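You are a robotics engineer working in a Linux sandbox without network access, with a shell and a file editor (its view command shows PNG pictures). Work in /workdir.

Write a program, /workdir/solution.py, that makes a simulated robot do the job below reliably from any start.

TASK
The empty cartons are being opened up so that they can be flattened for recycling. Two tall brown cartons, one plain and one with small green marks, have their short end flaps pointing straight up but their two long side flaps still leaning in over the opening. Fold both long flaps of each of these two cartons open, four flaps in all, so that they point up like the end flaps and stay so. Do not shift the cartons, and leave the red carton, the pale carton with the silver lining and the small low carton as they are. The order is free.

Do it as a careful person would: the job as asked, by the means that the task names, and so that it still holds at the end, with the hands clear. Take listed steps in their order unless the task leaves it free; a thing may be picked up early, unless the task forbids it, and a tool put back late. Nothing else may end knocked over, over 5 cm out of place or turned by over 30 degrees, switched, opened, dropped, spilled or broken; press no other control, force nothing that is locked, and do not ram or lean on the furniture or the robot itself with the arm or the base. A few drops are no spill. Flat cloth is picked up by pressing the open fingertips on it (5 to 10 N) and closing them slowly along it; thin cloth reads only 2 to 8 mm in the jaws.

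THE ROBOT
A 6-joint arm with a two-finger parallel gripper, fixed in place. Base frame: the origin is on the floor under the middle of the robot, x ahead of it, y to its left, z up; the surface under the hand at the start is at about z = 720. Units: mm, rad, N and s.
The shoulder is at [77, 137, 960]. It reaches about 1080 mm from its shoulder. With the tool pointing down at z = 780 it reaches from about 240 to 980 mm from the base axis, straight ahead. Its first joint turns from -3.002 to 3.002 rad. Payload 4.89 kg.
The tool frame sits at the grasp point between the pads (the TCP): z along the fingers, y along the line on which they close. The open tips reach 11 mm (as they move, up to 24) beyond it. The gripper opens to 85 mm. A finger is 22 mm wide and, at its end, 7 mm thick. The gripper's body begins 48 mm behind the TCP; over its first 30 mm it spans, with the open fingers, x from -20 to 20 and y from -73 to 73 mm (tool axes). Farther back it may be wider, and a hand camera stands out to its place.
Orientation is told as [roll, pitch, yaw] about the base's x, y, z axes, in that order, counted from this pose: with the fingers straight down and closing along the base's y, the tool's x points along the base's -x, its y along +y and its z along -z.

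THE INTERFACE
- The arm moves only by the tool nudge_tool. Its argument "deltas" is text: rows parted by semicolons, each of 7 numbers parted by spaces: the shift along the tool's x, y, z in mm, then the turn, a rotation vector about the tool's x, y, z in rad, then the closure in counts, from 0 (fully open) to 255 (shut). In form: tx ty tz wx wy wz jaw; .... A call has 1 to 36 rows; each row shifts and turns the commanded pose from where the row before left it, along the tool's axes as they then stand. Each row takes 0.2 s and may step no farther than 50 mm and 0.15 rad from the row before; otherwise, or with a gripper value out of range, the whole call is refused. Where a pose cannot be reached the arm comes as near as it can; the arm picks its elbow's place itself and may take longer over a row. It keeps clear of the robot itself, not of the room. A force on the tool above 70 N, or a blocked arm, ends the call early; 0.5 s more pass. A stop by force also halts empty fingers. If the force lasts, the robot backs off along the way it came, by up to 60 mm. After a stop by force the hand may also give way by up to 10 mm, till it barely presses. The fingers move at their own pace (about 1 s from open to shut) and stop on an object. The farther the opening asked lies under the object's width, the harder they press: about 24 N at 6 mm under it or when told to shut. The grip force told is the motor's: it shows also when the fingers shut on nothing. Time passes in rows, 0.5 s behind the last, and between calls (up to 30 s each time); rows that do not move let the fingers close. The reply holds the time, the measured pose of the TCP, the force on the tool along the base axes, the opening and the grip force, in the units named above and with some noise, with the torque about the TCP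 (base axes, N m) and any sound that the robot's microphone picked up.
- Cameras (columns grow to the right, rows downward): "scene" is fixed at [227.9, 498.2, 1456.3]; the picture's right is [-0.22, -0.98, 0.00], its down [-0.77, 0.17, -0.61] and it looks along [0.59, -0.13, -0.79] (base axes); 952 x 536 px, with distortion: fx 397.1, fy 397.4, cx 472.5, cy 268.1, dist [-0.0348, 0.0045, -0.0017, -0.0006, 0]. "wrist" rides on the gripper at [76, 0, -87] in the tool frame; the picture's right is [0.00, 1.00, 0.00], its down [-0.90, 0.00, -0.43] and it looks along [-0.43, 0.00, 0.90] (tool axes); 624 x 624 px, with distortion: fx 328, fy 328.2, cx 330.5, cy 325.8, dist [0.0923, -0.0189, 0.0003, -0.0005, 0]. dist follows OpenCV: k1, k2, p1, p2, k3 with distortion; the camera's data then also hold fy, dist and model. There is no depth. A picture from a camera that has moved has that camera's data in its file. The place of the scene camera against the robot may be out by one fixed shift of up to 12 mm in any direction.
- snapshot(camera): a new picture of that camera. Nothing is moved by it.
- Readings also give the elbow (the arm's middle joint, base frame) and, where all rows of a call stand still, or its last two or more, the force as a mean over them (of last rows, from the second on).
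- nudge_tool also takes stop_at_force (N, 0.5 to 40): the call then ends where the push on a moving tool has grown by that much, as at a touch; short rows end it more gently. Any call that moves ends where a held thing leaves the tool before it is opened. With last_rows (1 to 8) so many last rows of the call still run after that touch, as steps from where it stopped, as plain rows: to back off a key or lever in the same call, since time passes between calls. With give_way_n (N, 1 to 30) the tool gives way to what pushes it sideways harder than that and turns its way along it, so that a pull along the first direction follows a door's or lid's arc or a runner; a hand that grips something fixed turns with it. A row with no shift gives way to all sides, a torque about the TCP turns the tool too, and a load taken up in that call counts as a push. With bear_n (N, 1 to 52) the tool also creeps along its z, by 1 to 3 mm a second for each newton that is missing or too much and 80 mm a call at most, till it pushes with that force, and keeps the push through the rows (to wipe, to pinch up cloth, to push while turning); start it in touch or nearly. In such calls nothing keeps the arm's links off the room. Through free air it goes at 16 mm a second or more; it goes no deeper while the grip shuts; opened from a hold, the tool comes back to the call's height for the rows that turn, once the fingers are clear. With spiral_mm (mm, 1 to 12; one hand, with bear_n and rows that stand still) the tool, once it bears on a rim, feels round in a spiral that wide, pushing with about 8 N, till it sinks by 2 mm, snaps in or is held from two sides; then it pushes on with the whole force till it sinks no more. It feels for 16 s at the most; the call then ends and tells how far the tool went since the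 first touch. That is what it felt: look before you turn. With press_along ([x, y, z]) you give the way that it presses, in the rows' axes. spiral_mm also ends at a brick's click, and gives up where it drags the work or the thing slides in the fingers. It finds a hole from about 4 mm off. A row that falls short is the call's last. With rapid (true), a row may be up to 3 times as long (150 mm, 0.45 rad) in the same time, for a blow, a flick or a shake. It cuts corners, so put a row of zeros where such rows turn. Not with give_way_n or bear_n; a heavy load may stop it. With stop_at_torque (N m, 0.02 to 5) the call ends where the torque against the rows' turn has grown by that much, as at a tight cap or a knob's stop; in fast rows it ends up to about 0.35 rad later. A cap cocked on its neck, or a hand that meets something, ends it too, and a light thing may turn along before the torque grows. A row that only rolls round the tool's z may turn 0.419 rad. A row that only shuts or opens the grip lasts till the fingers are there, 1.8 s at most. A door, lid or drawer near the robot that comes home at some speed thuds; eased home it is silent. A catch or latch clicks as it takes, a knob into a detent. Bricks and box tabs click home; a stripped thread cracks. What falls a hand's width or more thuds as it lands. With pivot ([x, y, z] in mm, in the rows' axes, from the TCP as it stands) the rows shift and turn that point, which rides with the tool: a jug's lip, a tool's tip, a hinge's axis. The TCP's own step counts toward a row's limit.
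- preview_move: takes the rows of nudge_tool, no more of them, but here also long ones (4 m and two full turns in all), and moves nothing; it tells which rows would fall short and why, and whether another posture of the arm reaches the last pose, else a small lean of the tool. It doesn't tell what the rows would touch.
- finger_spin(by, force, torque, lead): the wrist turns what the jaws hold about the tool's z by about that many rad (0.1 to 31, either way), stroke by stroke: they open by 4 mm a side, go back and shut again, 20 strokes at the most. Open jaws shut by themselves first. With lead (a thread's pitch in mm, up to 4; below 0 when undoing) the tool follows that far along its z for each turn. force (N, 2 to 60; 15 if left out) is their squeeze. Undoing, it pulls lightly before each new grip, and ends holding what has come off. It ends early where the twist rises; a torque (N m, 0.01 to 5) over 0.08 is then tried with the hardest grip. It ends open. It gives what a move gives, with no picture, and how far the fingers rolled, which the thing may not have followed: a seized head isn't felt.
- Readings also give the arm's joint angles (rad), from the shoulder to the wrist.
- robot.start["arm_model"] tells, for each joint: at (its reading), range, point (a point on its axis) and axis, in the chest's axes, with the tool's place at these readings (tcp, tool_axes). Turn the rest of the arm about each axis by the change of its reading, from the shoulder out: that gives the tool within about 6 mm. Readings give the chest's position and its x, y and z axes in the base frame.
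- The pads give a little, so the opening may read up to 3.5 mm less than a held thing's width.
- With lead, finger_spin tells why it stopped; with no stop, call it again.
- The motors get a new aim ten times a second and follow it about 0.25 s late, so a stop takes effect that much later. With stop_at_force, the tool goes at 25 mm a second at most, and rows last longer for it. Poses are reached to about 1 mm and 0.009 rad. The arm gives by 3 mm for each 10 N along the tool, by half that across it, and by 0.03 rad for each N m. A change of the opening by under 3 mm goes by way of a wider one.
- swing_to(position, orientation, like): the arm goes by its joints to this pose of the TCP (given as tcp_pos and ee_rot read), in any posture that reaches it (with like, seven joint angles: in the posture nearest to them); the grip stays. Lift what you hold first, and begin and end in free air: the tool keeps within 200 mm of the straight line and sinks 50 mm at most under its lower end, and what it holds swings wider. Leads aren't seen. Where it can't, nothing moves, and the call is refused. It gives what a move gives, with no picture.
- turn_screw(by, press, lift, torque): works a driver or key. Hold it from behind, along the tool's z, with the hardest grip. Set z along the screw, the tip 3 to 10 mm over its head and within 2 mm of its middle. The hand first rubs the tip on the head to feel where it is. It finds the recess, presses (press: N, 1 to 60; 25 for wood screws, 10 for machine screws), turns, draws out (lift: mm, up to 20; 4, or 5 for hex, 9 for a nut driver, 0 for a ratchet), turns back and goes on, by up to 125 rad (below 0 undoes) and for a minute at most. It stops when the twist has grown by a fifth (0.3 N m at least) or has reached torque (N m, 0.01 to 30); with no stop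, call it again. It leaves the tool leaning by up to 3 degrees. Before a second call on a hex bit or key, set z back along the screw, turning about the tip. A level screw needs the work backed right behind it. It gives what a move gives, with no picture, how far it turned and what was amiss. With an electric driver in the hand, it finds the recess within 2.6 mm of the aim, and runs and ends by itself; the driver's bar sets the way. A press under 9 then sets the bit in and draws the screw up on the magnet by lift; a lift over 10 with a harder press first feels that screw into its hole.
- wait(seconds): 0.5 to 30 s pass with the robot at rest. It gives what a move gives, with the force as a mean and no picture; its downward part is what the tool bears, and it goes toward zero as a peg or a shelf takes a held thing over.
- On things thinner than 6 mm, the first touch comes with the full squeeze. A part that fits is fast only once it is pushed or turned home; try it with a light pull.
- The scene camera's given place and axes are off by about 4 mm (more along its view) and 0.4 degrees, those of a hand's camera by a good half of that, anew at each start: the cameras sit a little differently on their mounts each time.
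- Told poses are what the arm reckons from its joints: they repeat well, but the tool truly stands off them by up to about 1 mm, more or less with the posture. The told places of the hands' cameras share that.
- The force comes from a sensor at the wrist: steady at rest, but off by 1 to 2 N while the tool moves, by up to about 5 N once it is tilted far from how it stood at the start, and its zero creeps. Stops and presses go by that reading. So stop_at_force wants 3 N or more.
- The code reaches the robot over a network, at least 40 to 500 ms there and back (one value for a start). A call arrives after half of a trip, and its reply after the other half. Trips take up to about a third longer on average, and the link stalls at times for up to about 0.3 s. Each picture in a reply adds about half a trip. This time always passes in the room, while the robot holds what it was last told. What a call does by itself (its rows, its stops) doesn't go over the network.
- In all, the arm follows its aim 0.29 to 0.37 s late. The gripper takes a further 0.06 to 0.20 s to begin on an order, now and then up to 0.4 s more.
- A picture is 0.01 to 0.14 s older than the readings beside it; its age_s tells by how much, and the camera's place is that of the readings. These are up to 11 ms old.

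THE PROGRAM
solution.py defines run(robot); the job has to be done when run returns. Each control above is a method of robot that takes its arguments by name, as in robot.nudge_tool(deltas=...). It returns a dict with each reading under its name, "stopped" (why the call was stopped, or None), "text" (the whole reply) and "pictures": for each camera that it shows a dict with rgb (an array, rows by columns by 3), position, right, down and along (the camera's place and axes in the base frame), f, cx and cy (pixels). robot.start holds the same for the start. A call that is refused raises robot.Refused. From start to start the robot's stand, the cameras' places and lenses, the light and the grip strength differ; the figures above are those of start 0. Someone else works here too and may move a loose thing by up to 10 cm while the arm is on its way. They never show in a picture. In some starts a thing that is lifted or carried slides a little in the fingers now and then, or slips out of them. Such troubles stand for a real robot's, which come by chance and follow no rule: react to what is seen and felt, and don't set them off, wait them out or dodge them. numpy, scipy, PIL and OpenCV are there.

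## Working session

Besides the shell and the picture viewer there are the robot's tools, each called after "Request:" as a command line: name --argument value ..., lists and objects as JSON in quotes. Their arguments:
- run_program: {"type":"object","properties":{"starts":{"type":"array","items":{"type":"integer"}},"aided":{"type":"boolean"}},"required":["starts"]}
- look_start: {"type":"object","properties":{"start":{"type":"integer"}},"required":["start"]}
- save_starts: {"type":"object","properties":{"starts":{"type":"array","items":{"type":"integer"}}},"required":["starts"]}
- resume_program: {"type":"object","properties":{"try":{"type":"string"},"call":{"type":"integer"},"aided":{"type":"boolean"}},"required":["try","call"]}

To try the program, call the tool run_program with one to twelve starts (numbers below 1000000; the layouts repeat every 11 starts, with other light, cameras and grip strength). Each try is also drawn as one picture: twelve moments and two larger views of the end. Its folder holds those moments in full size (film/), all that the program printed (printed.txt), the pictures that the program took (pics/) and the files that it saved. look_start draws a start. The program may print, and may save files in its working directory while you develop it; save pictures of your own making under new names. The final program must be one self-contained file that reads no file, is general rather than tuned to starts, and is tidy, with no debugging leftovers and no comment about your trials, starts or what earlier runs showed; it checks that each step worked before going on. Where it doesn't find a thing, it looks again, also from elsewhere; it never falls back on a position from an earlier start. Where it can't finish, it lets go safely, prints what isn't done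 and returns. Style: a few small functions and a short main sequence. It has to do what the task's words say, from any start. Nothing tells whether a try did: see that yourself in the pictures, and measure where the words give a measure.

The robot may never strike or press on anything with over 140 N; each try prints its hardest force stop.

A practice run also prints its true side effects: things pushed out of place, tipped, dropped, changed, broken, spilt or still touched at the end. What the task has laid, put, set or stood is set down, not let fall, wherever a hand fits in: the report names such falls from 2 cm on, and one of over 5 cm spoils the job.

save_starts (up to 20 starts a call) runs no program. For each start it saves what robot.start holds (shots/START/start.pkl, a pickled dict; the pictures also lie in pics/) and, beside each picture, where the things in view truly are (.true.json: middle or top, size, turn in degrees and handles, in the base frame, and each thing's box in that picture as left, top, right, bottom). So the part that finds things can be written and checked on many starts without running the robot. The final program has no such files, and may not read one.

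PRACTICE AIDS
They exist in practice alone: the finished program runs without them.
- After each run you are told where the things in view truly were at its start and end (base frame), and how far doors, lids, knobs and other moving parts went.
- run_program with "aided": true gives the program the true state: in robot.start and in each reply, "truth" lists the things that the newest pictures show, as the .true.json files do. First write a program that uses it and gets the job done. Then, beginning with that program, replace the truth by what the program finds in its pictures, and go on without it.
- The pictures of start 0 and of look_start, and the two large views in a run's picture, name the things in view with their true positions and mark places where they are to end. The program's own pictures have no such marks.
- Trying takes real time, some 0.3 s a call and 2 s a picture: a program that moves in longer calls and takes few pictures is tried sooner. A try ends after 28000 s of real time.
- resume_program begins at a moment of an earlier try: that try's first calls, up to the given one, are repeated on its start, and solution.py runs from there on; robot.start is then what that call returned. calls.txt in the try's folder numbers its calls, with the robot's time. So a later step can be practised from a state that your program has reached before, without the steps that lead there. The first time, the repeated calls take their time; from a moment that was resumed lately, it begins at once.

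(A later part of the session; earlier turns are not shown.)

View /workdir/pics/m0.png

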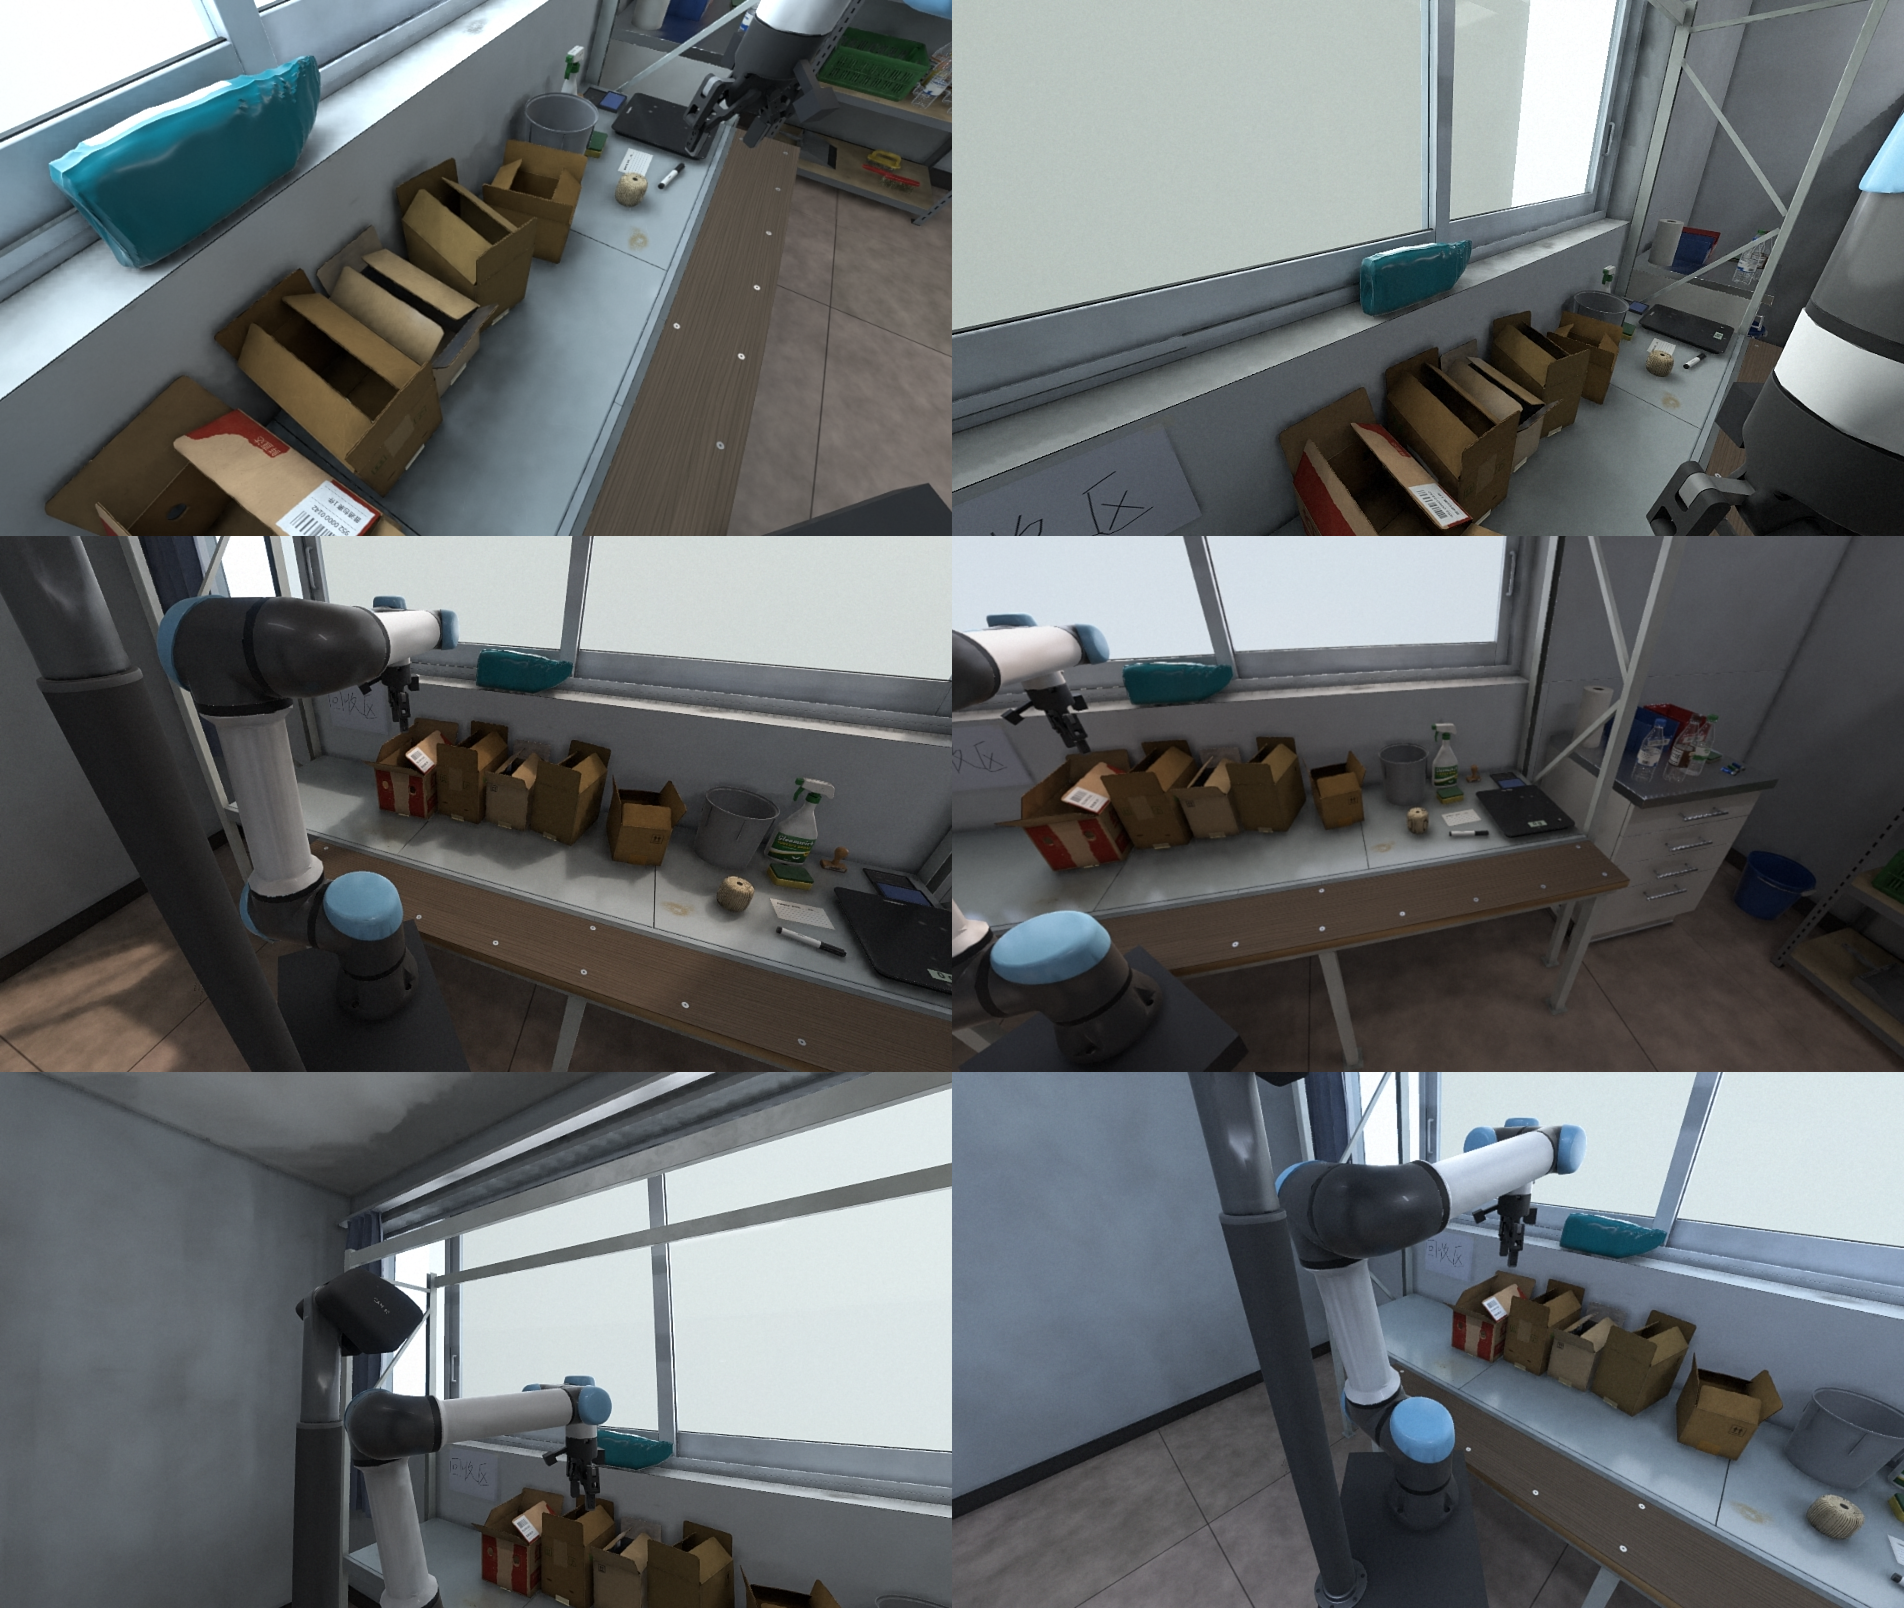

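View /workdir/pics/m1.png

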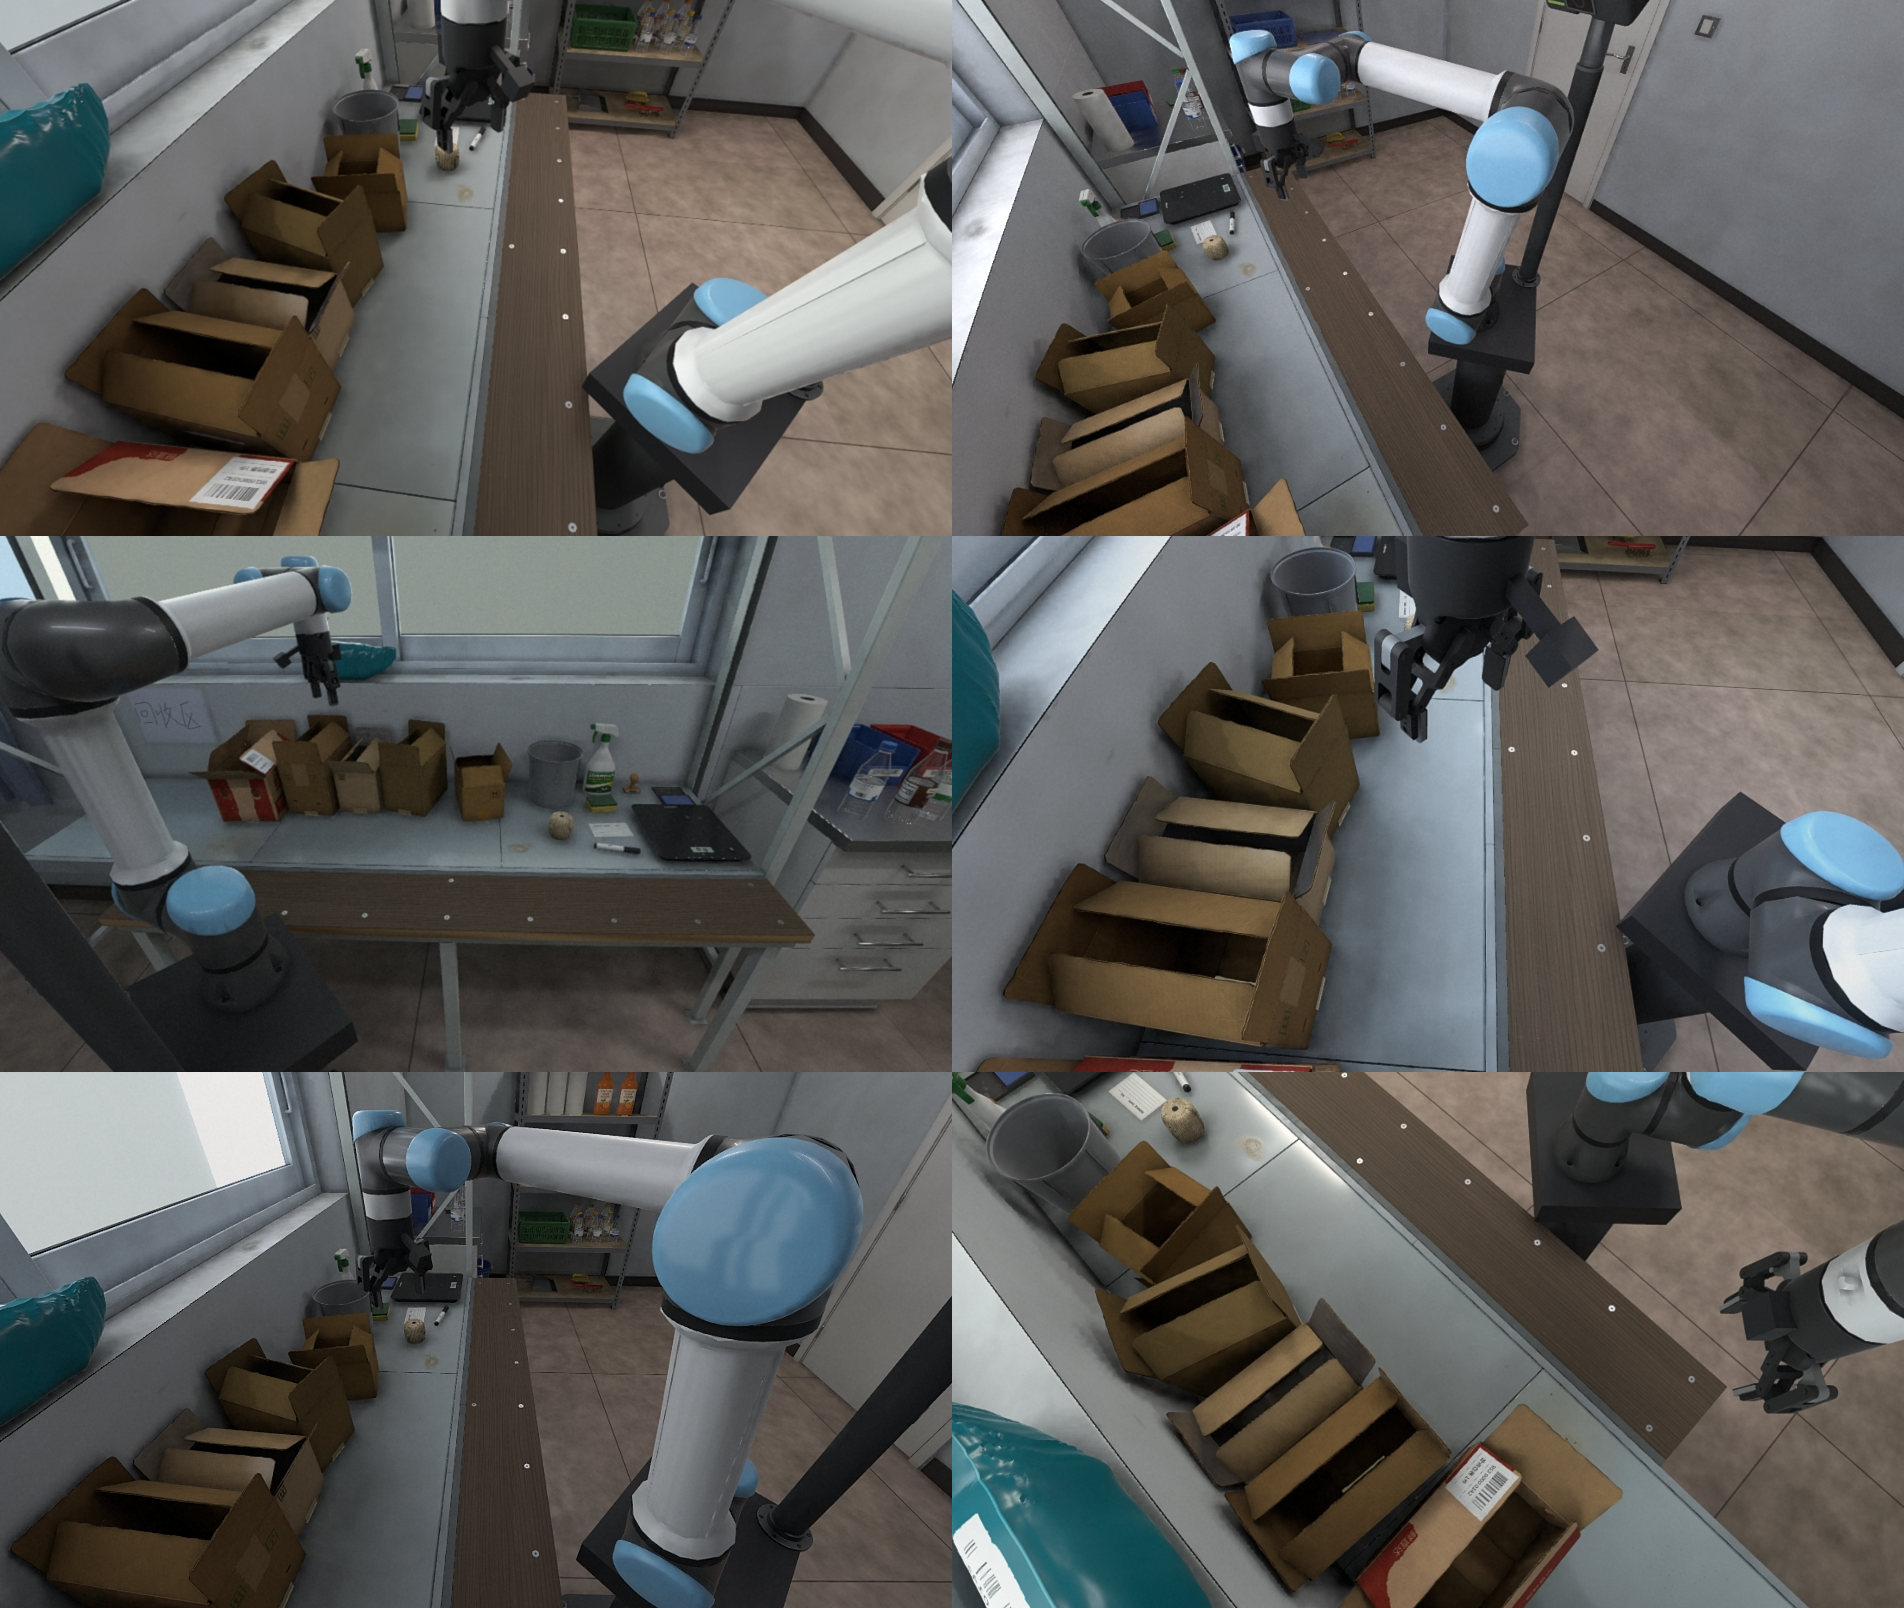

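```bash
cd /workdir; python3 -c "
import json,pickle,numpy as np
for i in range(20):
    s=pickle.load(open(f'shots/{i}/start.pkl','rb'))
    print(i,s['tcp_pos'],s['ee_rot'],s['pictures']['scene']['position'],s['pictures']['scene']['along'],s['pictures']['scene']['f'],s['pictures']['wrist']['f'], s['chest position'])
    t=json.load(open(f'shots/{i}/pics/000_scene.true.json'))
    for th in t['things']:
        if 'small' in th['name']: continue
        if 'pivot' in th: print('   ',th['name'],th['pivot'],th['axis'],th['now'])
        else: print('   ',th['name'],th['centre'],th['size'],th['yaw'])
"
```

```text
0 [600.2, 66.6, 1154.0] [0.0, 0.0, 0.0] [ 227.9  498.2 1456.3] [ 0.5948 -0.1329 -0.7928] 397.1 328.0 [0.0, -0.1, 959.9]
    plain carton top left flap [703.0, 460.0, 911.0] [0.87, 0.48, 0.0] 45.0
    plain carton top right flap [775.0, 330.0, 911.0] [-0.87, -0.48, 0.0] 45.0
    green-marked carton top left flap [447.0, 703.0, 921.0] [0.75, 0.66, 0.0] 45.0
    green-marked carton top right flap [550.0, 586.0, 921.0] [-0.75, -0.66, 0.0] 45.0
    plain carton top front flap [645.0, 343.0, 908.0] [-0.48, 0.87, 0.0] 1.5
    plain carton [645.0, 343.0, 817.0] [146.0, 3.0, 182.0] -61.0
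1 [180.2, 438.9, 1198.5] [0.0, 0.0, 0.0] [  62.3  651.1 1461.9] [ 0.9268  0.0822 -0.3665] 315.2 328.0 [-0.1, 0.2, 959.8]
    plain carton top left flap [774.0, 460.0, 911.0] [0.87, 0.48, 0.0] 45.0
    plain carton top right flap [846.0, 330.0, 911.0] [-0.87, -0.48, 0.0] 45.0
    green-marked carton top left flap [518.0, 703.0, 921.0] [0.75, 0.66, 0.0] 45.0
    green-marked carton top right flap [621.0, 586.0, 921.0] [-0.75, -0.66, 0.0] 45.0
    red carton top front flap [304.0, 660.0, 891.0] [-0.74, 0.67, 0.0] -52.1
    green-marked carton top front flap [476.0, 561.0, 918.0] [-0.66, 0.75, 0.0] -1.0
2 [248.0, 502.7, 1123.9] [0.0, 0.0, 0.0] [  54.4 -489.4 1460.1] [ 0.3281  0.7967 -0.5075] 391.1 328.0 [0.1, 0.3, 960.0]
    plain carton top left flap [738.0, 496.0, 911.0] [0.87, 0.48, 0.0] 45.0
    plain carton top right flap [810.0, 365.0, 911.0] [-0.87, -0.48, 0.0] 45.0
    green-marked carton top left flap [482.0, 738.0, 921.0] [0.75, 0.66, 0.0] 45.0
    green-marked carton top right flap [586.0, 621.0, 921.0] [-0.75, -0.66, 0.0] 45.0
    red carton top front flap [268.0, 695.0, 891.0] [-0.74, 0.67, 0.0] -52.1
    green-marked carton top front flap [440.0, 597.0, 918.0] [-0.66, 0.75, 0.0] -1.0
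    red carton top right flap [429.0, 728.0, 894.0] [-0.67, -0.74, 0.0] 50.2
    green-marked carton [440.0, 597.0, 822.0] [153.0, 3.0, 192.0] -48.0
    red carton [269.0, 695.0, 808.0] [190.0, 3.0, 165.0] -42.0
    foil-lined carton top front flap [573.0, 493.0, 877.0] [-0.67, 0.75, 0.0] -35.0
    red carton top left flap [286.0, 858.0, 894.0] [0.67, 0.74, 0.0] 27.0
    red carton side panel [340.0, 633.0, 807.0] [0.0, 0.0, 1.0] -0.0
    green-marked carton tape length [439.0, 595.0, 720.0] [0.66, -0.75, 0.0] -90.2
    green-marked carton far side panel [391.0, 655.0, 821.0] [0.0, 0.0, 1.0] 0.0
3 [320.1, 522.0, 1116.0] [0.0, 0.0, 0.0] [  59.6 -644.2 1459.9] [ 0.7288  0.4418 -0.5231] 360.7 328.0 [0.1, -0.2, 960.1]
    plain carton top left flap [703.0, 460.0, 911.0] [0.87, 0.48, 0.0] 45.0
    plain carton top right flap [775.0, 330.0, 911.0] [-0.87, -0.48, 0.0] 45.0
    green-marked carton top left flap [447.0, 703.0, 921.0] [0.75, 0.66, 0.0] 45.0
    green-marked carton top right flap [550.0, 586.0, 921.0] [-0.75, -0.66, 0.0] 45.0
    green-marked carton top front flap [405.0, 561.0, 918.0] [-0.66, 0.75, 0.0] -1.0
    red carton top front flap [233.0, 660.0, 891.0] [-0.74, 0.67, 0.0] -52.1
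    red carton top right flap [394.0, 693.0, 894.0] [-0.67, -0.74, 0.0] 50.2
    foil-lined carton top front flap [537.0, 458.0, 877.0] [-0.67, 0.75, 0.0] -35.0
    green-marked carton [405.0, 561.0, 822.0] [153.0, 3.0, 192.0] -48.0
    red carton top left flap [251.0, 823.0, 894.0] [0.67, 0.74, 0.0] 27.0
    foil-lined carton top left flap [575.0, 586.0, 880.0] [0.75, 0.67, 0.0] 50.0
    red carton [233.0, 660.0, 808.0] [190.0, 3.0, 165.0] -42.0
    red carton side panel [304.0, 597.0, 807.0] [0.0, 0.0, 1.0] -0.0
    green-marked carton far side panel [355.0, 620.0, 821.0] [0.0, 0.0, 1.0] 0.0
    green-marked carton top back flap [592.0, 727.0, 918.0] [0.66, -0.75, 0.0] -1.0
    green-marked carton side panel [457.0, 505.0, 821.0] [0.0, 0.0, 1.0] -0.0
4 [414.6, 243.1, 1161.1] [0.0, 0.0, 0.0] [  51.4 -636.9 1467.9] [0.1077 0.9904 0.0871] 367.6 328.0 [0.0, -0.0, 960.0]
    plain carton top left flap [774.0, 460.0, 911.0] [0.87, 0.48, 0.0] 45.0
    plain carton top right flap [846.0, 330.0, 911.0] [-0.87, -0.48, 0.0] 45.0
    green-marked carton top left flap [518.0, 703.0, 921.0] [0.75, 0.66, 0.0] 45.0
    green-marked carton top right flap [621.0, 586.0, 921.0] [-0.75, -0.66, 0.0] 45.0
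    foil-lined carton top front flap [608.0, 458.0, 877.0] [-0.67, 0.75, 0.0] -35.0
    green-marked carton top front flap [476.0, 561.0, 918.0] [-0.66, 0.75, 0.0] -1.0
    plain carton top front flap [716.0, 343.0, 908.0] [-0.48, 0.87, 0.0] 1.5
5 [284.7, 379.6, 1208.8] [0.0, -0.002, 0.002] [  50.4 -488.5 1460.3] [ 0.0283  0.871  -0.4905] 348.7 328.0 [0.1, 0.0, 960.2]
    plain carton top left flap [738.0, 496.0, 911.0] [0.87, 0.49, 0.0] 45.0
    plain carton top right flap [810.0, 366.0, 911.0] [-0.87, -0.49, 0.0] 45.0
    green-marked carton top left flap [482.0, 738.0, 921.0] [0.75, 0.66, 0.0] 45.0
    green-marked carton top right flap [585.0, 621.0, 921.0] [-0.75, -0.66, 0.0] 45.0
    green-marked carton top front flap [440.0, 597.0, 918.0] [-0.66, 0.75, 0.0] -1.0
    red carton top front flap [268.0, 695.0, 891.0] [-0.74, 0.67, 0.0] -52.1
    foil-lined carton top front flap [572.0, 493.0, 877.0] [-0.67, 0.75, 0.0] -35.0
6 [450.5, 183.8, 1164.8] [0.0, -0.002, 0.002] [  56.7  494.8 1456.6] [ 0.5037 -0.3965 -0.7675] 385.2 328.0 [0.0, -0.0, 960.1]
    plain carton top left flap [703.0, 460.0, 911.0] [0.87, 0.48, 0.0] 45.0
    plain carton top right flap [775.0, 330.0, 911.0] [-0.87, -0.48, 0.0] 45.0
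    green-marked carton top left flap [447.0, 703.0, 921.0] [0.75, 0.66, 0.0] 45.0
    green-marked carton top right flap [550.0, 586.0, 921.0] [-0.75, -0.66, 0.0] 45.0
    plain carton top front flap [645.0, 343.0, 908.0] [-0.48, 0.87, 0.0] 1.5
    foil-lined carton top front flap [537.0, 458.0, 877.0] [-0.67, 0.75, 0.0] -35.0
    plain carton [645.0, 343.0, 817.0] [146.0, 3.0, 182.0] -61.0
    green-marked carton top front flap [405.0, 561.0, 918.0] [-0.66, 0.75, 0.0] -1.0
7 [508.4, 27.6, 1173.0] [0.0, -0.002, 0.0] [  52.   640.9 1617.4] [ 0.1566 -0.6847 -0.7118] 355.3 328.0 [-0.0, -0.0, 960.0]
    plain carton top left flap [773.0, 461.0, 911.0] [0.87, 0.49, 0.0] 45.0
    plain carton top right flap [846.0, 330.0, 911.0] [-0.87, -0.49, 0.0] 45.0
    green-marked carton top left flap [517.0, 703.0, 921.0] [0.75, 0.66, 0.0] 45.0
    green-marked carton top right flap [621.0, 586.0, 921.0] [-0.75, -0.66, 0.0] 45.0
    plain carton top front flap [715.0, 343.0, 908.0] [-0.49, 0.87, 0.0] 1.5
8 [451.7, 322.0, 1188.5] [0.0, 0.0, 0.0] [  57.7 -641.7 1460. ] [ 0.588   0.6249 -0.5136] 403.1 328.0 [-0.1, -0.1, 959.9]
    plain carton top left flap [738.0, 496.0, 911.0] [0.87, 0.48, 0.0] 45.0
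    plain carton top right flap [810.0, 365.0, 911.0] [-0.87, -0.48, 0.0] 45.0
    green-marked carton top left flap [482.0, 738.0, 921.0] [0.75, 0.66, 0.0] 45.0
    green-marked carton top right flap [586.0, 621.0, 921.0] [-0.75, -0.66, 0.0] 45.0
    plain carton top front flap [680.0, 379.0, 908.0] [-0.48, 0.87, 0.0] 1.5
    foil-lined carton top front flap [573.0, 493.0, 877.0] [-0.67, 0.75, 0.0] -35.0
    green-marked carton top front flap [440.0, 597.0, 918.0] [-0.66, 0.75, 0.0] -1.0
    foil-lined carton top right flap [705.0, 516.0, 880.0] [-0.75, -0.67, 0.0] 61.1
    foil-lined carton top left flap [610.0, 622.0, 880.0] [0.75, 0.67, 0.0] 50.0
    plain carton [680.0, 379.0, 817.0] [146.0, 3.0, 182.0] -61.0
    foil-lined carton [573.0, 493.0, 801.0] [139.0, 3.0, 152.0] -48.0
9 [412.0, 300.2, 1179.1] [0.0, 0.0, 0.0] [ 225.3  495.5 1455.5] [ 0.3947 -0.3421 -0.8528] 425.5 328.0 [-0.1, -0.0, 959.9]
    plain carton top left flap [703.0, 460.0, 911.0] [0.87, 0.48, 0.0] 45.0
    plain carton top right flap [775.0, 330.0, 911.0] [-0.87, -0.48, 0.0] 45.0
    green-marked carton top left flap [447.0, 703.0, 921.0] [0.75, 0.66, 0.0] 45.0
    green-marked carton top right flap [550.0, 586.0, 921.0] [-0.75, -0.66, 0.0] 45.0
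    foil-lined carton top front flap [537.0, 458.0, 877.0] [-0.67, 0.75, 0.0] -35.0
    plain carton top front flap [645.0, 343.0, 908.0] [-0.48, 0.87, 0.0] 1.5
    green-marked carton top front flap [405.0, 561.0, 918.0] [-0.66, 0.75, 0.0] -1.0
    foil-lined carton top right flap [669.0, 481.0, 880.0] [-0.75, -0.67, 0.0] 61.1
    foil-lined carton top left flap [575.0, 586.0, 880.0] [0.75, 0.67, 0.0] 50.0
    foil-lined carton [537.0, 458.0, 801.0] [139.0, 3.0, 152.0] -48.0
    plain carton [645.0, 343.0, 817.0] [146.0, 3.0, 182.0] -61.0
    green-marked carton [405.0, 561.0, 822.0] [153.0, 3.0, 192.0] -48.0
10 [605.6, 177.6, 1145.7] [0.001, -0.001, 0.0] [  58.   492.5 1459.4] [ 0.6063 -0.5663 -0.5583] 360.8 328.0 [-0.0, -0.1, 960.0]
    plain carton top left flap [773.0, 461.0, 911.0] [0.87, 0.49, 0.0] 45.0
    plain carton top right flap [846.0, 330.0, 911.0] [-0.87, -0.49, 0.0] 45.0
    green-marked carton top left flap [517.0, 703.0, 921.0] [0.75, 0.66, 0.0] 45.0
    green-marked carton top right flap [621.0, 586.0, 921.0] [-0.75, -0.66, 0.0] 45.0
    plain carton top front flap [715.0, 343.0, 908.0] [-0.49, 0.87, 0.0] 1.5
    foil-lined carton top front flap [608.0, 458.0, 877.0] [-0.67, 0.75, 0.0] -35.0
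    plain carton [715.0, 343.0, 817.0] [146.0, 3.0, 182.0] -61.0
    foil-lined carton top right flap [740.0, 481.0, 880.0] [-0.75, -0.67, 0.0] 61.1
    plain carton side panel [752.0, 280.0, 816.0] [0.0, 0.0, 1.0] -0.0
    foil-lined carton [608.0, 458.0, 801.0] [139.0, 3.0, 152.0] -48.0
    green-marked carton top front flap [475.0, 562.0, 918.0] [-0.66, 0.75, 0.0] -1.0
11 [57.0, 512.7, 1141.1] [0.0, -0.002, 0.004] [ 400.   646.4 1614.1] [ 0.004  -0.2713 -0.9625] 469.8 328.0 [0.1, -0.0, 960.0]
    plain carton top left flap [703.0, 460.0, 911.0] [0.87, 0.48, 0.0] 45.0
    plain carton top right flap [775.0, 330.0, 911.0] [-0.87, -0.48, 0.0] 45.0
    green-marked carton top left flap [447.0, 703.0, 921.0] [0.75, 0.66, 0.0] 45.0
    green-marked carton top right flap [550.0, 586.0, 921.0] [-0.75, -0.66, 0.0] 45.0
    red carton top front flap [233.0, 660.0, 891.0] [-0.74, 0.67, 0.0] -52.1
    green-marked carton top front flap [405.0, 561.0, 918.0] [-0.66, 0.75, 0.0] -1.0
    red carton [233.0, 660.0, 808.0] [190.0, 3.0, 165.0] -42.0
    red carton top left flap [251.0, 823.0, 894.0] [0.67, 0.74, 0.0] 27.0
    red carton top right flap [394.0, 693.0, 894.0] [-0.67, -0.74, 0.0] 50.2
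12 [575.4, -68.8, 1201.0] [0.0, 0.0, 0.0] [  59.2  646.4 1618. ] [ 0.6956 -0.2738 -0.6642] 440.7 328.0 [-0.1, 0.0, 960.1]
    plain carton top left flap [773.0, 461.0, 911.0] [0.87, 0.49, 0.0] 45.0
    plain carton top right flap [846.0, 330.0, 911.0] [-0.87, -0.49, 0.0] 45.0
    green-marked carton top left flap [517.0, 703.0, 921.0] [0.75, 0.66, 0.0] 45.0
    green-marked carton top right flap [621.0, 586.0, 921.0] [-0.75, -0.66, 0.0] 45.0
13 [464.8, 147.7, 1161.4] [0.0, -0.003, 0.0] [  50.3 -488.2 1460.7] [ 0.0203  0.8856 -0.464 ] 434.0 328.0 [0.1, -0.0, 960.2]
    plain carton top left flap [738.0, 496.0, 911.0] [0.87, 0.48, 0.0] 45.0
    plain carton top right flap [810.0, 365.0, 911.0] [-0.87, -0.48, 0.0] 45.0
    green-marked carton top left flap [482.0, 738.0, 921.0] [0.75, 0.66, 0.0] 45.0
    green-marked carton top right flap [586.0, 621.0, 921.0] [-0.75, -0.66, 0.0] 45.0
    plain carton top front flap [680.0, 379.0, 908.0] [-0.48, 0.87, 0.0] 1.5
    foil-lined carton top front flap [573.0, 493.0, 877.0] [-0.67, 0.75, 0.0] -35.0
14 [425.5, 129.6, 1149.8] [0.0, 0.002, -0.002] [  57.4  492.8 1618.6] [ 0.5628 -0.5431 -0.6232] 320.2 328.0 [-0.1, 0.2, 959.9]
    plain carton top left flap [703.0, 460.0, 911.0] [0.87, 0.48, 0.0] 45.0
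    plain carton top right flap [775.0, 330.0, 911.0] [-0.87, -0.48, 0.0] 45.0
    green-marked carton top left flap [447.0, 703.0, 921.0] [0.75, 0.66, 0.0] 45.0
    green-marked carton top right flap [550.0, 586.0, 921.0] [-0.75, -0.66, 0.0] 45.0
    plain carton top front flap [645.0, 343.0, 908.0] [-0.48, 0.87, 0.0] 1.5
    foil-lined carton top front flap [537.0, 458.0, 877.0] [-0.67, 0.75, 0.0] -35.0
15 [403.8, 256.3, 1130.0] [0.002, -0.002, 0.0] [  59.   653.8 1617.8] [ 0.6751  0.2891 -0.6787] 331.6 328.0 [0.2, -0.2, 960.0]
    plain carton top left flap [773.0, 461.0, 911.0] [0.87, 0.49, 0.0] 45.0
    plain carton top right flap [846.0, 330.0, 911.0] [-0.87, -0.49, 0.0] 45.0
    green-marked carton top left flap [517.0, 703.0, 921.0] [0.75, 0.66, 0.0] 45.0
    green-marked carton top right flap [621.0, 586.0, 921.0] [-0.75, -0.66, 0.0] 45.0
    foil-lined carton top front flap [608.0, 458.0, 877.0] [-0.67, 0.75, 0.0] -35.0
    green-marked carton top front flap [475.0, 562.0, 918.0] [-0.66, 0.75, 0.0] -1.0
    plain carton top front flap [715.0, 343.0, 908.0] [-0.49, 0.87, 0.0] 1.5
    foil-lined carton [608.0, 458.0, 801.0] [139.0, 3.0, 152.0] -48.0
    green-marked carton [475.0, 562.0, 822.0] [153.0, 3.0, 192.0] -48.0
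    red carton top front flap [304.0, 660.0, 891.0] [-0.74, 0.67, 0.0] -52.1
    plain carton [715.0, 343.0, 817.0] [146.0, 3.0, 182.0] -61.0
16 [435.3, 336.6, 1199.1] [0.0, 0.0, 0.0] [ 220.2 -488.3 1460.5] [ 0.0159  0.879  -0.4766] 412.6 328.0 [0.0, -0.0, 960.0]
    plain carton top left flap [738.0, 496.0, 911.0] [0.87, 0.48, 0.0] 45.0
    plain carton top right flap [810.0, 365.0, 911.0] [-0.87, -0.48, 0.0] 45.0
    green-marked carton top left flap [482.0, 738.0, 921.0] [0.75, 0.66, 0.0] 45.0
    green-marked carton top right flap [586.0, 621.0, 921.0] [-0.75, -0.66, 0.0] 45.0
    foil-lined carton top front flap [573.0, 493.0, 877.0] [-0.67, 0.75, 0.0] -35.0
    green-marked carton top front flap [440.0, 597.0, 918.0] [-0.66, 0.75, 0.0] -1.0
    plain carton top front flap [680.0, 379.0, 908.0] [-0.48, 0.87, 0.0] 1.5
    foil-lined carton top right flap [705.0, 516.0, 880.0] [-0.75, -0.67, 0.0] 61.1
    foil-lined carton top left flap [610.0, 622.0, 880.0] [0.75, 0.67, 0.0] 50.0
    foil-lined carton [573.0, 493.0, 801.0] [139.0, 3.0, 152.0] -48.0
17 [556.1, 68.8, 1177.2] [-0.002, 0.0, 0.0] [ 225.6  498.2 1614.9] [ 0.423  -0.1379 -0.8956] 459.2 328.0 [0.1, -0.1, 960.0]
    plain carton top left flap [703.0, 461.0, 911.0] [0.87, 0.49, 0.0] 45.0
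    plain carton top right flap [775.0, 330.0, 911.0] [-0.87, -0.49, 0.0] 45.0
    green-marked carton top left flap [447.0, 703.0, 921.0] [0.75, 0.66, 0.0] 45.0
    green-marked carton top right flap [550.0, 586.0, 921.0] [-0.75, -0.66, 0.0] 45.0
    plain carton top front flap [645.0, 343.0, 908.0] [-0.49, 0.87, 0.0] 1.5
18 [200.7, 523.2, 1178.7] [0.002, 0.0, -0.002] [ 404.9 -489.3 1460.8] [ 0.3726  0.8121 -0.4491] 388.6 328.0 [0.0, -0.1, 960.0]
    plain carton top left flap [773.0, 461.0, 911.0] [0.87, 0.49, 0.0] 45.0
    plain carton top right flap [846.0, 330.0, 911.0] [-0.87, -0.49, 0.0] 45.0
    green-marked carton top left flap [517.0, 703.0, 921.0] [0.75, 0.66, 0.0] 45.0
    green-marked carton top right flap [621.0, 586.0, 921.0] [-0.75, -0.66, 0.0] 45.0
    red carton top front flap [304.0, 660.0, 891.0] [-0.74, 0.67, 0.0] -52.1
    green-marked carton top front flap [475.0, 562.0, 918.0] [-0.66, 0.75, 0.0] -1.0
    red carton top right flap [464.0, 693.0, 894.0] [-0.67, -0.74, 0.0] 50.2
    red carton top left flap [321.0, 823.0, 894.0] [0.67, 0.74, 0.0] 27.0
    red carton [304.0, 660.0, 808.0] [190.0, 3.0, 165.0] -42.0
19 [533.0, 172.4, 1180.9] [0.0, 0.0, 0.0] [  60.4  650.6 1458.7] [ 0.7861  0.0404 -0.6168] 395.9 328.0 [-0.0, -0.1, 960.2]
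    plain carton top left flap [738.0, 496.0, 911.0] [0.87, 0.49, 0.0] 45.0
    plain carton top right flap [810.0, 366.0, 911.0] [-0.87, -0.49, 0.0] 45.0
    green-marked carton top left flap [482.0, 738.0, 921.0] [0.75, 0.66, 0.0] 45.0
    green-marked carton top right flap [585.0, 621.0, 921.0] [-0.75, -0.66, 0.0] 45.0
    plain carton top front flap [680.0, 379.0, 908.0] [-0.49, 0.87, 0.0] 1.5
    foil-lined carton top front flap [572.0, 493.0, 877.0] [-0.67, 0.75, 0.0] -35.0
    plain carton [680.0, 379.0, 817.0] [146.0, 3.0, 182.0] -61.0
```

```bash
mkdir -p /workdir/dev; cd /workdir; cat > dev/base.py <<'EOF'
import numpy as np, pickle
from scipy.spatial.transform import Rotation as Rot
DOWN = np.diag([-1.0, 1.0, -1.0])
UP = np.array([0, 0, 1.0])
def axes(rpy): return Rot.from_euler('xyz', rpy).as_matrix() @ DOWN
class Arm:
    def __init__(s, robot):
        s.robot = robot; s.last = robot.start; s.jaw = 0
    def pose(s): return np.array(s.last['tcp_pos'], float), axes(s.last['ee_rot'])
    def rows(s, way, step=40, turn=0.12):
        p, R = s.pose(); rows = []
        for q, Q in way:
            q = np.array(q, float)
            w = Rot.from_matrix(R.T @ Q).as_rotvec()
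            n = int(max(1, np.ceil(np.linalg.norm(q - p) / step), np.ceil(np.linalg.norm(w) / turn)))
            d = (q - p) / n
            for i in range(n):
                rows.append([*(R.T @ d), *(w / n)]); R = R @ Rot.from_rotvec(w / n).as_matrix()
            p = q
        return rows
    def go(s, way, step=40, turn=0.12, jaw=None, hold=0, **kw):
        if jaw is not None: s.jaw = jaw
        rows = s.rows(way, step, turn) + [[0]*6]*hold
        for i in range(0, len(rows), 36):
            s.last = s.robot.nudge_tool(deltas='; '.join(' '.join(f'{v:.4f}' for v in r) + f' {s.jaw}' for r in rows[i:i+36]), **kw)
            if s.last['stopped']: print('STOP', s.last['stopped']); break
        return s.last
def T(r, name):
    for t in r.get('truth', []):
        if t['name'] == name: return t
EOF
cat dev/base.py > solution.py; cat >> solution.py <<'EOF'
def run(robot):
    a = Arm(robot)
    print(robot.start.keys())
    tr = robot.start['truth']
    print(type(tr), tr if not isinstance(tr, list) else len(tr))
    G = {}
    for c in ['plain', 'green-marked']:
        l = T(robot.start, c + ' carton top left flap'); r = T(robot.start, c + ' carton top right flap')
        ctr = (np.array(l['pivot']) + r['pivot']) / 2; ax = np.array(l['axis']); ax /= np.linalg.norm(ax)
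        G[c] = ctr, ax
    seen = {}
    for c,(ctr, ax) in G.items():
        R = axes([0, 0, np.arctan2(ax[1], ax[0])])
        for h, back in [(260, 80), (160, 40)]:
            r = a.go([(ctr + UP*h - ax*back, R)], jaw=255 if h < 200 else 0)
            print(r['text']); print(r.keys(), list(r.get('pictures', {})))
            print('want', ctr + UP*h - ax*back)
            s = robot.snapshot(camera='wrist')
            print(s.keys())
            for t in s['truth']: seen[t['name']] = t
    s = robot.snapshot(camera='scene')
    for k in sorted(seen): print(seen[k])
EOF
```

```text
(no output)
```

Request:
run_program --starts '[0]' --aided true

```text
start 0: the program ran to its end; ended at 9 s after 9 calls; force stops 0; side effects: none; picture: runs/002_start0/film.png
truly, at the start (base frame, mm): plain carton top left flap middle [715.0, 438.0, 937.0], turned to 45.0 degrees (shut 90.0, open 0.0); plain carton top right flap middle [762.0, 353.0, 937.0], turned to 45.0 degrees (shut 90.0, open 0.0); green-marked carton top left flap middle [465.0, 682.0, 949.0], turned to 45.0 degrees (shut 90.0, open 0.0); green-marked carton top right flap middle [532.0, 606.0, 949.0], turned to 45.0 degrees (shut 90.0, open 0.0); plain carton top front flap middle [646.0, 344.0, 945.0], turned to 1.5 degrees (shut 90.0, open 0.0); small carton top front flap middle [830.0, 150.0, 875.0], turned to 48.0 degrees (shut 90.0, open 0.0); small carton top left flap middle [806.0, 254.0, 889.0], turned to -12.0 degrees (shut 90.0, open 0.0); small carton middle [816.0, 129.0, 789.0], turned -33.0 degrees; plain carton middle [645.0, 343.0, 817.0], turned -61.0 degrees; small carton top right flap middle [937.0, 168.0, 887.0], turned to -20.0 degrees (shut 90.0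, open 0.0)
truly, at the end (base frame, mm): plain carton top left flap middle [715.0, 438.0, 937.0], turned to 45.0 degrees (shut 90.0, open 0.0); plain carton top right flap middle [762.0, 353.0, 937.0], turned to 45.0 degrees (shut 90.0, open 0.0); green-marked carton top left flap middle [465.0, 682.0, 949.0], turned to 45.0 degrees (shut 90.0, open 0.0); green-marked carton top right flap middle [532.0, 606.0, 949.0], turned to 45.0 degrees (shut 90.0, open 0.0); green-marked carton top front flap middle [404.0, 561.0, 956.0], turned to -1.0 degrees (shut 90.0, open 0.0); green-marked carton top back flap middle [593.0, 727.0, 956.0], turned to -1.0 degrees (shut 90.0, open 0.0); red carton top right flap middle [366.0, 718.0, 925.0], turned to 50.2 degrees (shut 90.0, open 0.0); foil-lined carton top left flap middle [592.0, 566.0, 903.0], turned to 50.0 degrees (shut 90.0, open 0.0); foil-lined carton top front flap middle [522.0, 444.0, 906.0], turned to -35.0 degrees (shut 90.0, open 0.0); teal mailing bag middle [694.0, 731.0, 1169.0]; green-marked carton middle [405.0, 561.0, 822.0], turned -48.0 degrees; green-marked carton far side panel middle [447.0, 703.0, 822.0], turned to 0.0 degrees (shut 0.0, open 88.0); green-marked carton side panel middle [550.0, 586.0, 822.0], turned to -0.0 degrees (shut 0.0, open 88.0); foil-lined carton top right flap middle [649.0, 503.0, 897.0], turned to 61.1 degrees (shut 90.0, open 0.0); red carton side panel middle [394.0, 693.0, 808.0], turned to -0.0 degrees (shut 0.0, open 88.0); foil-lined carton top back flap middle [711.0, 613.0, 912.0], turned to -9.0 degrees (shut 90.0, open 0.0)
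truly, parts that move: plain carton top left flap turns from 90 (shut) to 0 (open) degrees: 45 at the start, 45 to 45 on the way, 45 at the end; plain carton top right flap turns from 90 (shut) to 0 (open) degrees: 45 at the start, 45 to 45 on the way, 45 at the end; green-marked carton top left flap turns from 90 (shut) to 0 (open) degrees: 45 at the start, 45 to 45 on the way, 45 at the end; green-marked carton top right flap turns from 90 (shut) to 0 (open) degrees: 45 at the start, 45 to 45 on the way, 45 at the end; plain carton top front flap turns from 90 (shut) to 0 (open) degrees: 1.5 at the start, 1.5 to 1.5 on the way, 1.5 at the end; small carton top front flap turns from 90 (shut) to 0 (open) degrees: 48 at the start, 48 to 48 on the way, 48 at the end; small carton top left flap turns from 90 (shut) to 0 (open) degrees: -12 at the start, -12 to -12 on the way, -12 at the end; small carton top right flap turns from 90 (shut) to 0 (open) degrees: -20 at the start, -20 to -20 on the way, -20 at the end
 'pivot': [682.0, 280.0, 816.0], 'now': -0.0, 'shut_open': [0.0, 88.0]}
{'name': 'plain carton top back flap', 'centre': [837.0, 450.0, 944.0], 'handles': [[840.0, 452.0, 969.0]], 'moves': 'turns', 'axis': [0.48, -0.87, 0.0], 'pivot': [833.0, 447.0, 908.0], 'now': -8.0, 'shut_open': [90.0, 0.0]}
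{'name': 'plain carton top front flap', 'centre': [646.0, 344.0, 945.0], 'handles': [[646.0, 344.0, 969.0]], 'moves': 'turns', 'axis': [-0.48, 0.87, 0.0], 'pivot': [645.0, 343.0, 908.0], 'now': 1.5, 'shut_open': [90.0, 0.0]}
{'name': 'plain carton top left flap', 'centre': [715.0, 438.0, 937.0], 'handles': [[724.0, 422.0, 955.0]], 'moves': 'turns', 'axis': [0.87, 0.48, 0.0], 'pivot': [703.0, 460.0, 911.0], 'now': 45.0, 'shut_open': [90.0, 0.0]}
{'name': 'plain carton top right flap', 'centre': [762.0, 353.0, 937.0], 'handles': [[754.0, 368.0, 955.0]], 'moves': 'turns', 'axis': [-0.87, -0.48, 0.0], 'pivot': [775.0, 330.0, 911.0], 'now': 45.0, 'shut_open': [90.0, 0.0]}
{'name': 'red carton side panel', 'centre': [394.0, 693.0, 808.0], 'handles': [[394.0, 693.0, 874.0]], 'moves': 'turns', 'axis': [0.0, 0.0, 1.0], 'pivot': [304.0, 597.0, 807.0], 'now': -0.0, 'shut_open': [0.0, 88.0]}
{'name': 'red carton top back flap', 'centre': [427.0, 873.0, 933.0], 'handles': [[438.0, 885.0, 965.0]], 'moves': 'turns', 'axis': [0.74, -0.67, 0.0], 'pivot': [411.0, 856.0, 891.0], 'now': -28.1, 'shut_open': [90.0, 0.0]}
{'name': 'red carton top front flap', 'centre': [208.0, 632.0, 920.0], 'handles': [[189.0, 611.0, 942.0]], 'moves': 'turns', 'axis': [-0.74, 0.67, 0.0], 'pivot': [233.0, 660.0, 891.0], 'now': -52.1, 'shut_open': [90.0, 0.0]}
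{'name': 'red carton top left flap', 'centre': [267.0, 808.0, 937.0], 'handles': [[279.0, 797.0, 969.0]], 'moves': 'turns', 'axis': [0.67, 0.74, 0.0], 'pivot': [251.0, 823.0, 894.0], 'now': 27.0, 'shut_open': [90.0, 0.0]}
{'name': 'red carton top right flap', 'centre': [366.0, 718.0, 925.0], 'handles': [[346.0, 736.0, 948.0]], 'moves': 'turns', 'axis': [-0.67, -0.74, 0.0], 'pivot': [394.0, 693.0, 894.0], 'now': 50.2, 'shut_open': [90.0, 0.0]}
{'name': 'small carton top left flap', 'centre': [806.0, 254.0, 889.0], 'handles': [[802.0, 256.0, 910.0]], 'moves': 'turns', 'axis': [0.54, 0.84, 0.0], 'pivot': [812.0, 250.0, 855.0], 'now': -12.0, 'shut_open': [90.0, 0.0]}
{'name': 'teal mailing bag', 'centre': [694.0, 731.0, 1169.0], 'corners': [[832.0, 605.0, 1191.0], [622.0, 852.0, 1157.0], [572.0, 797.0, 1158.0], [817.0, 593.0, 1189.0]], 'top_z': 1239.0}
```

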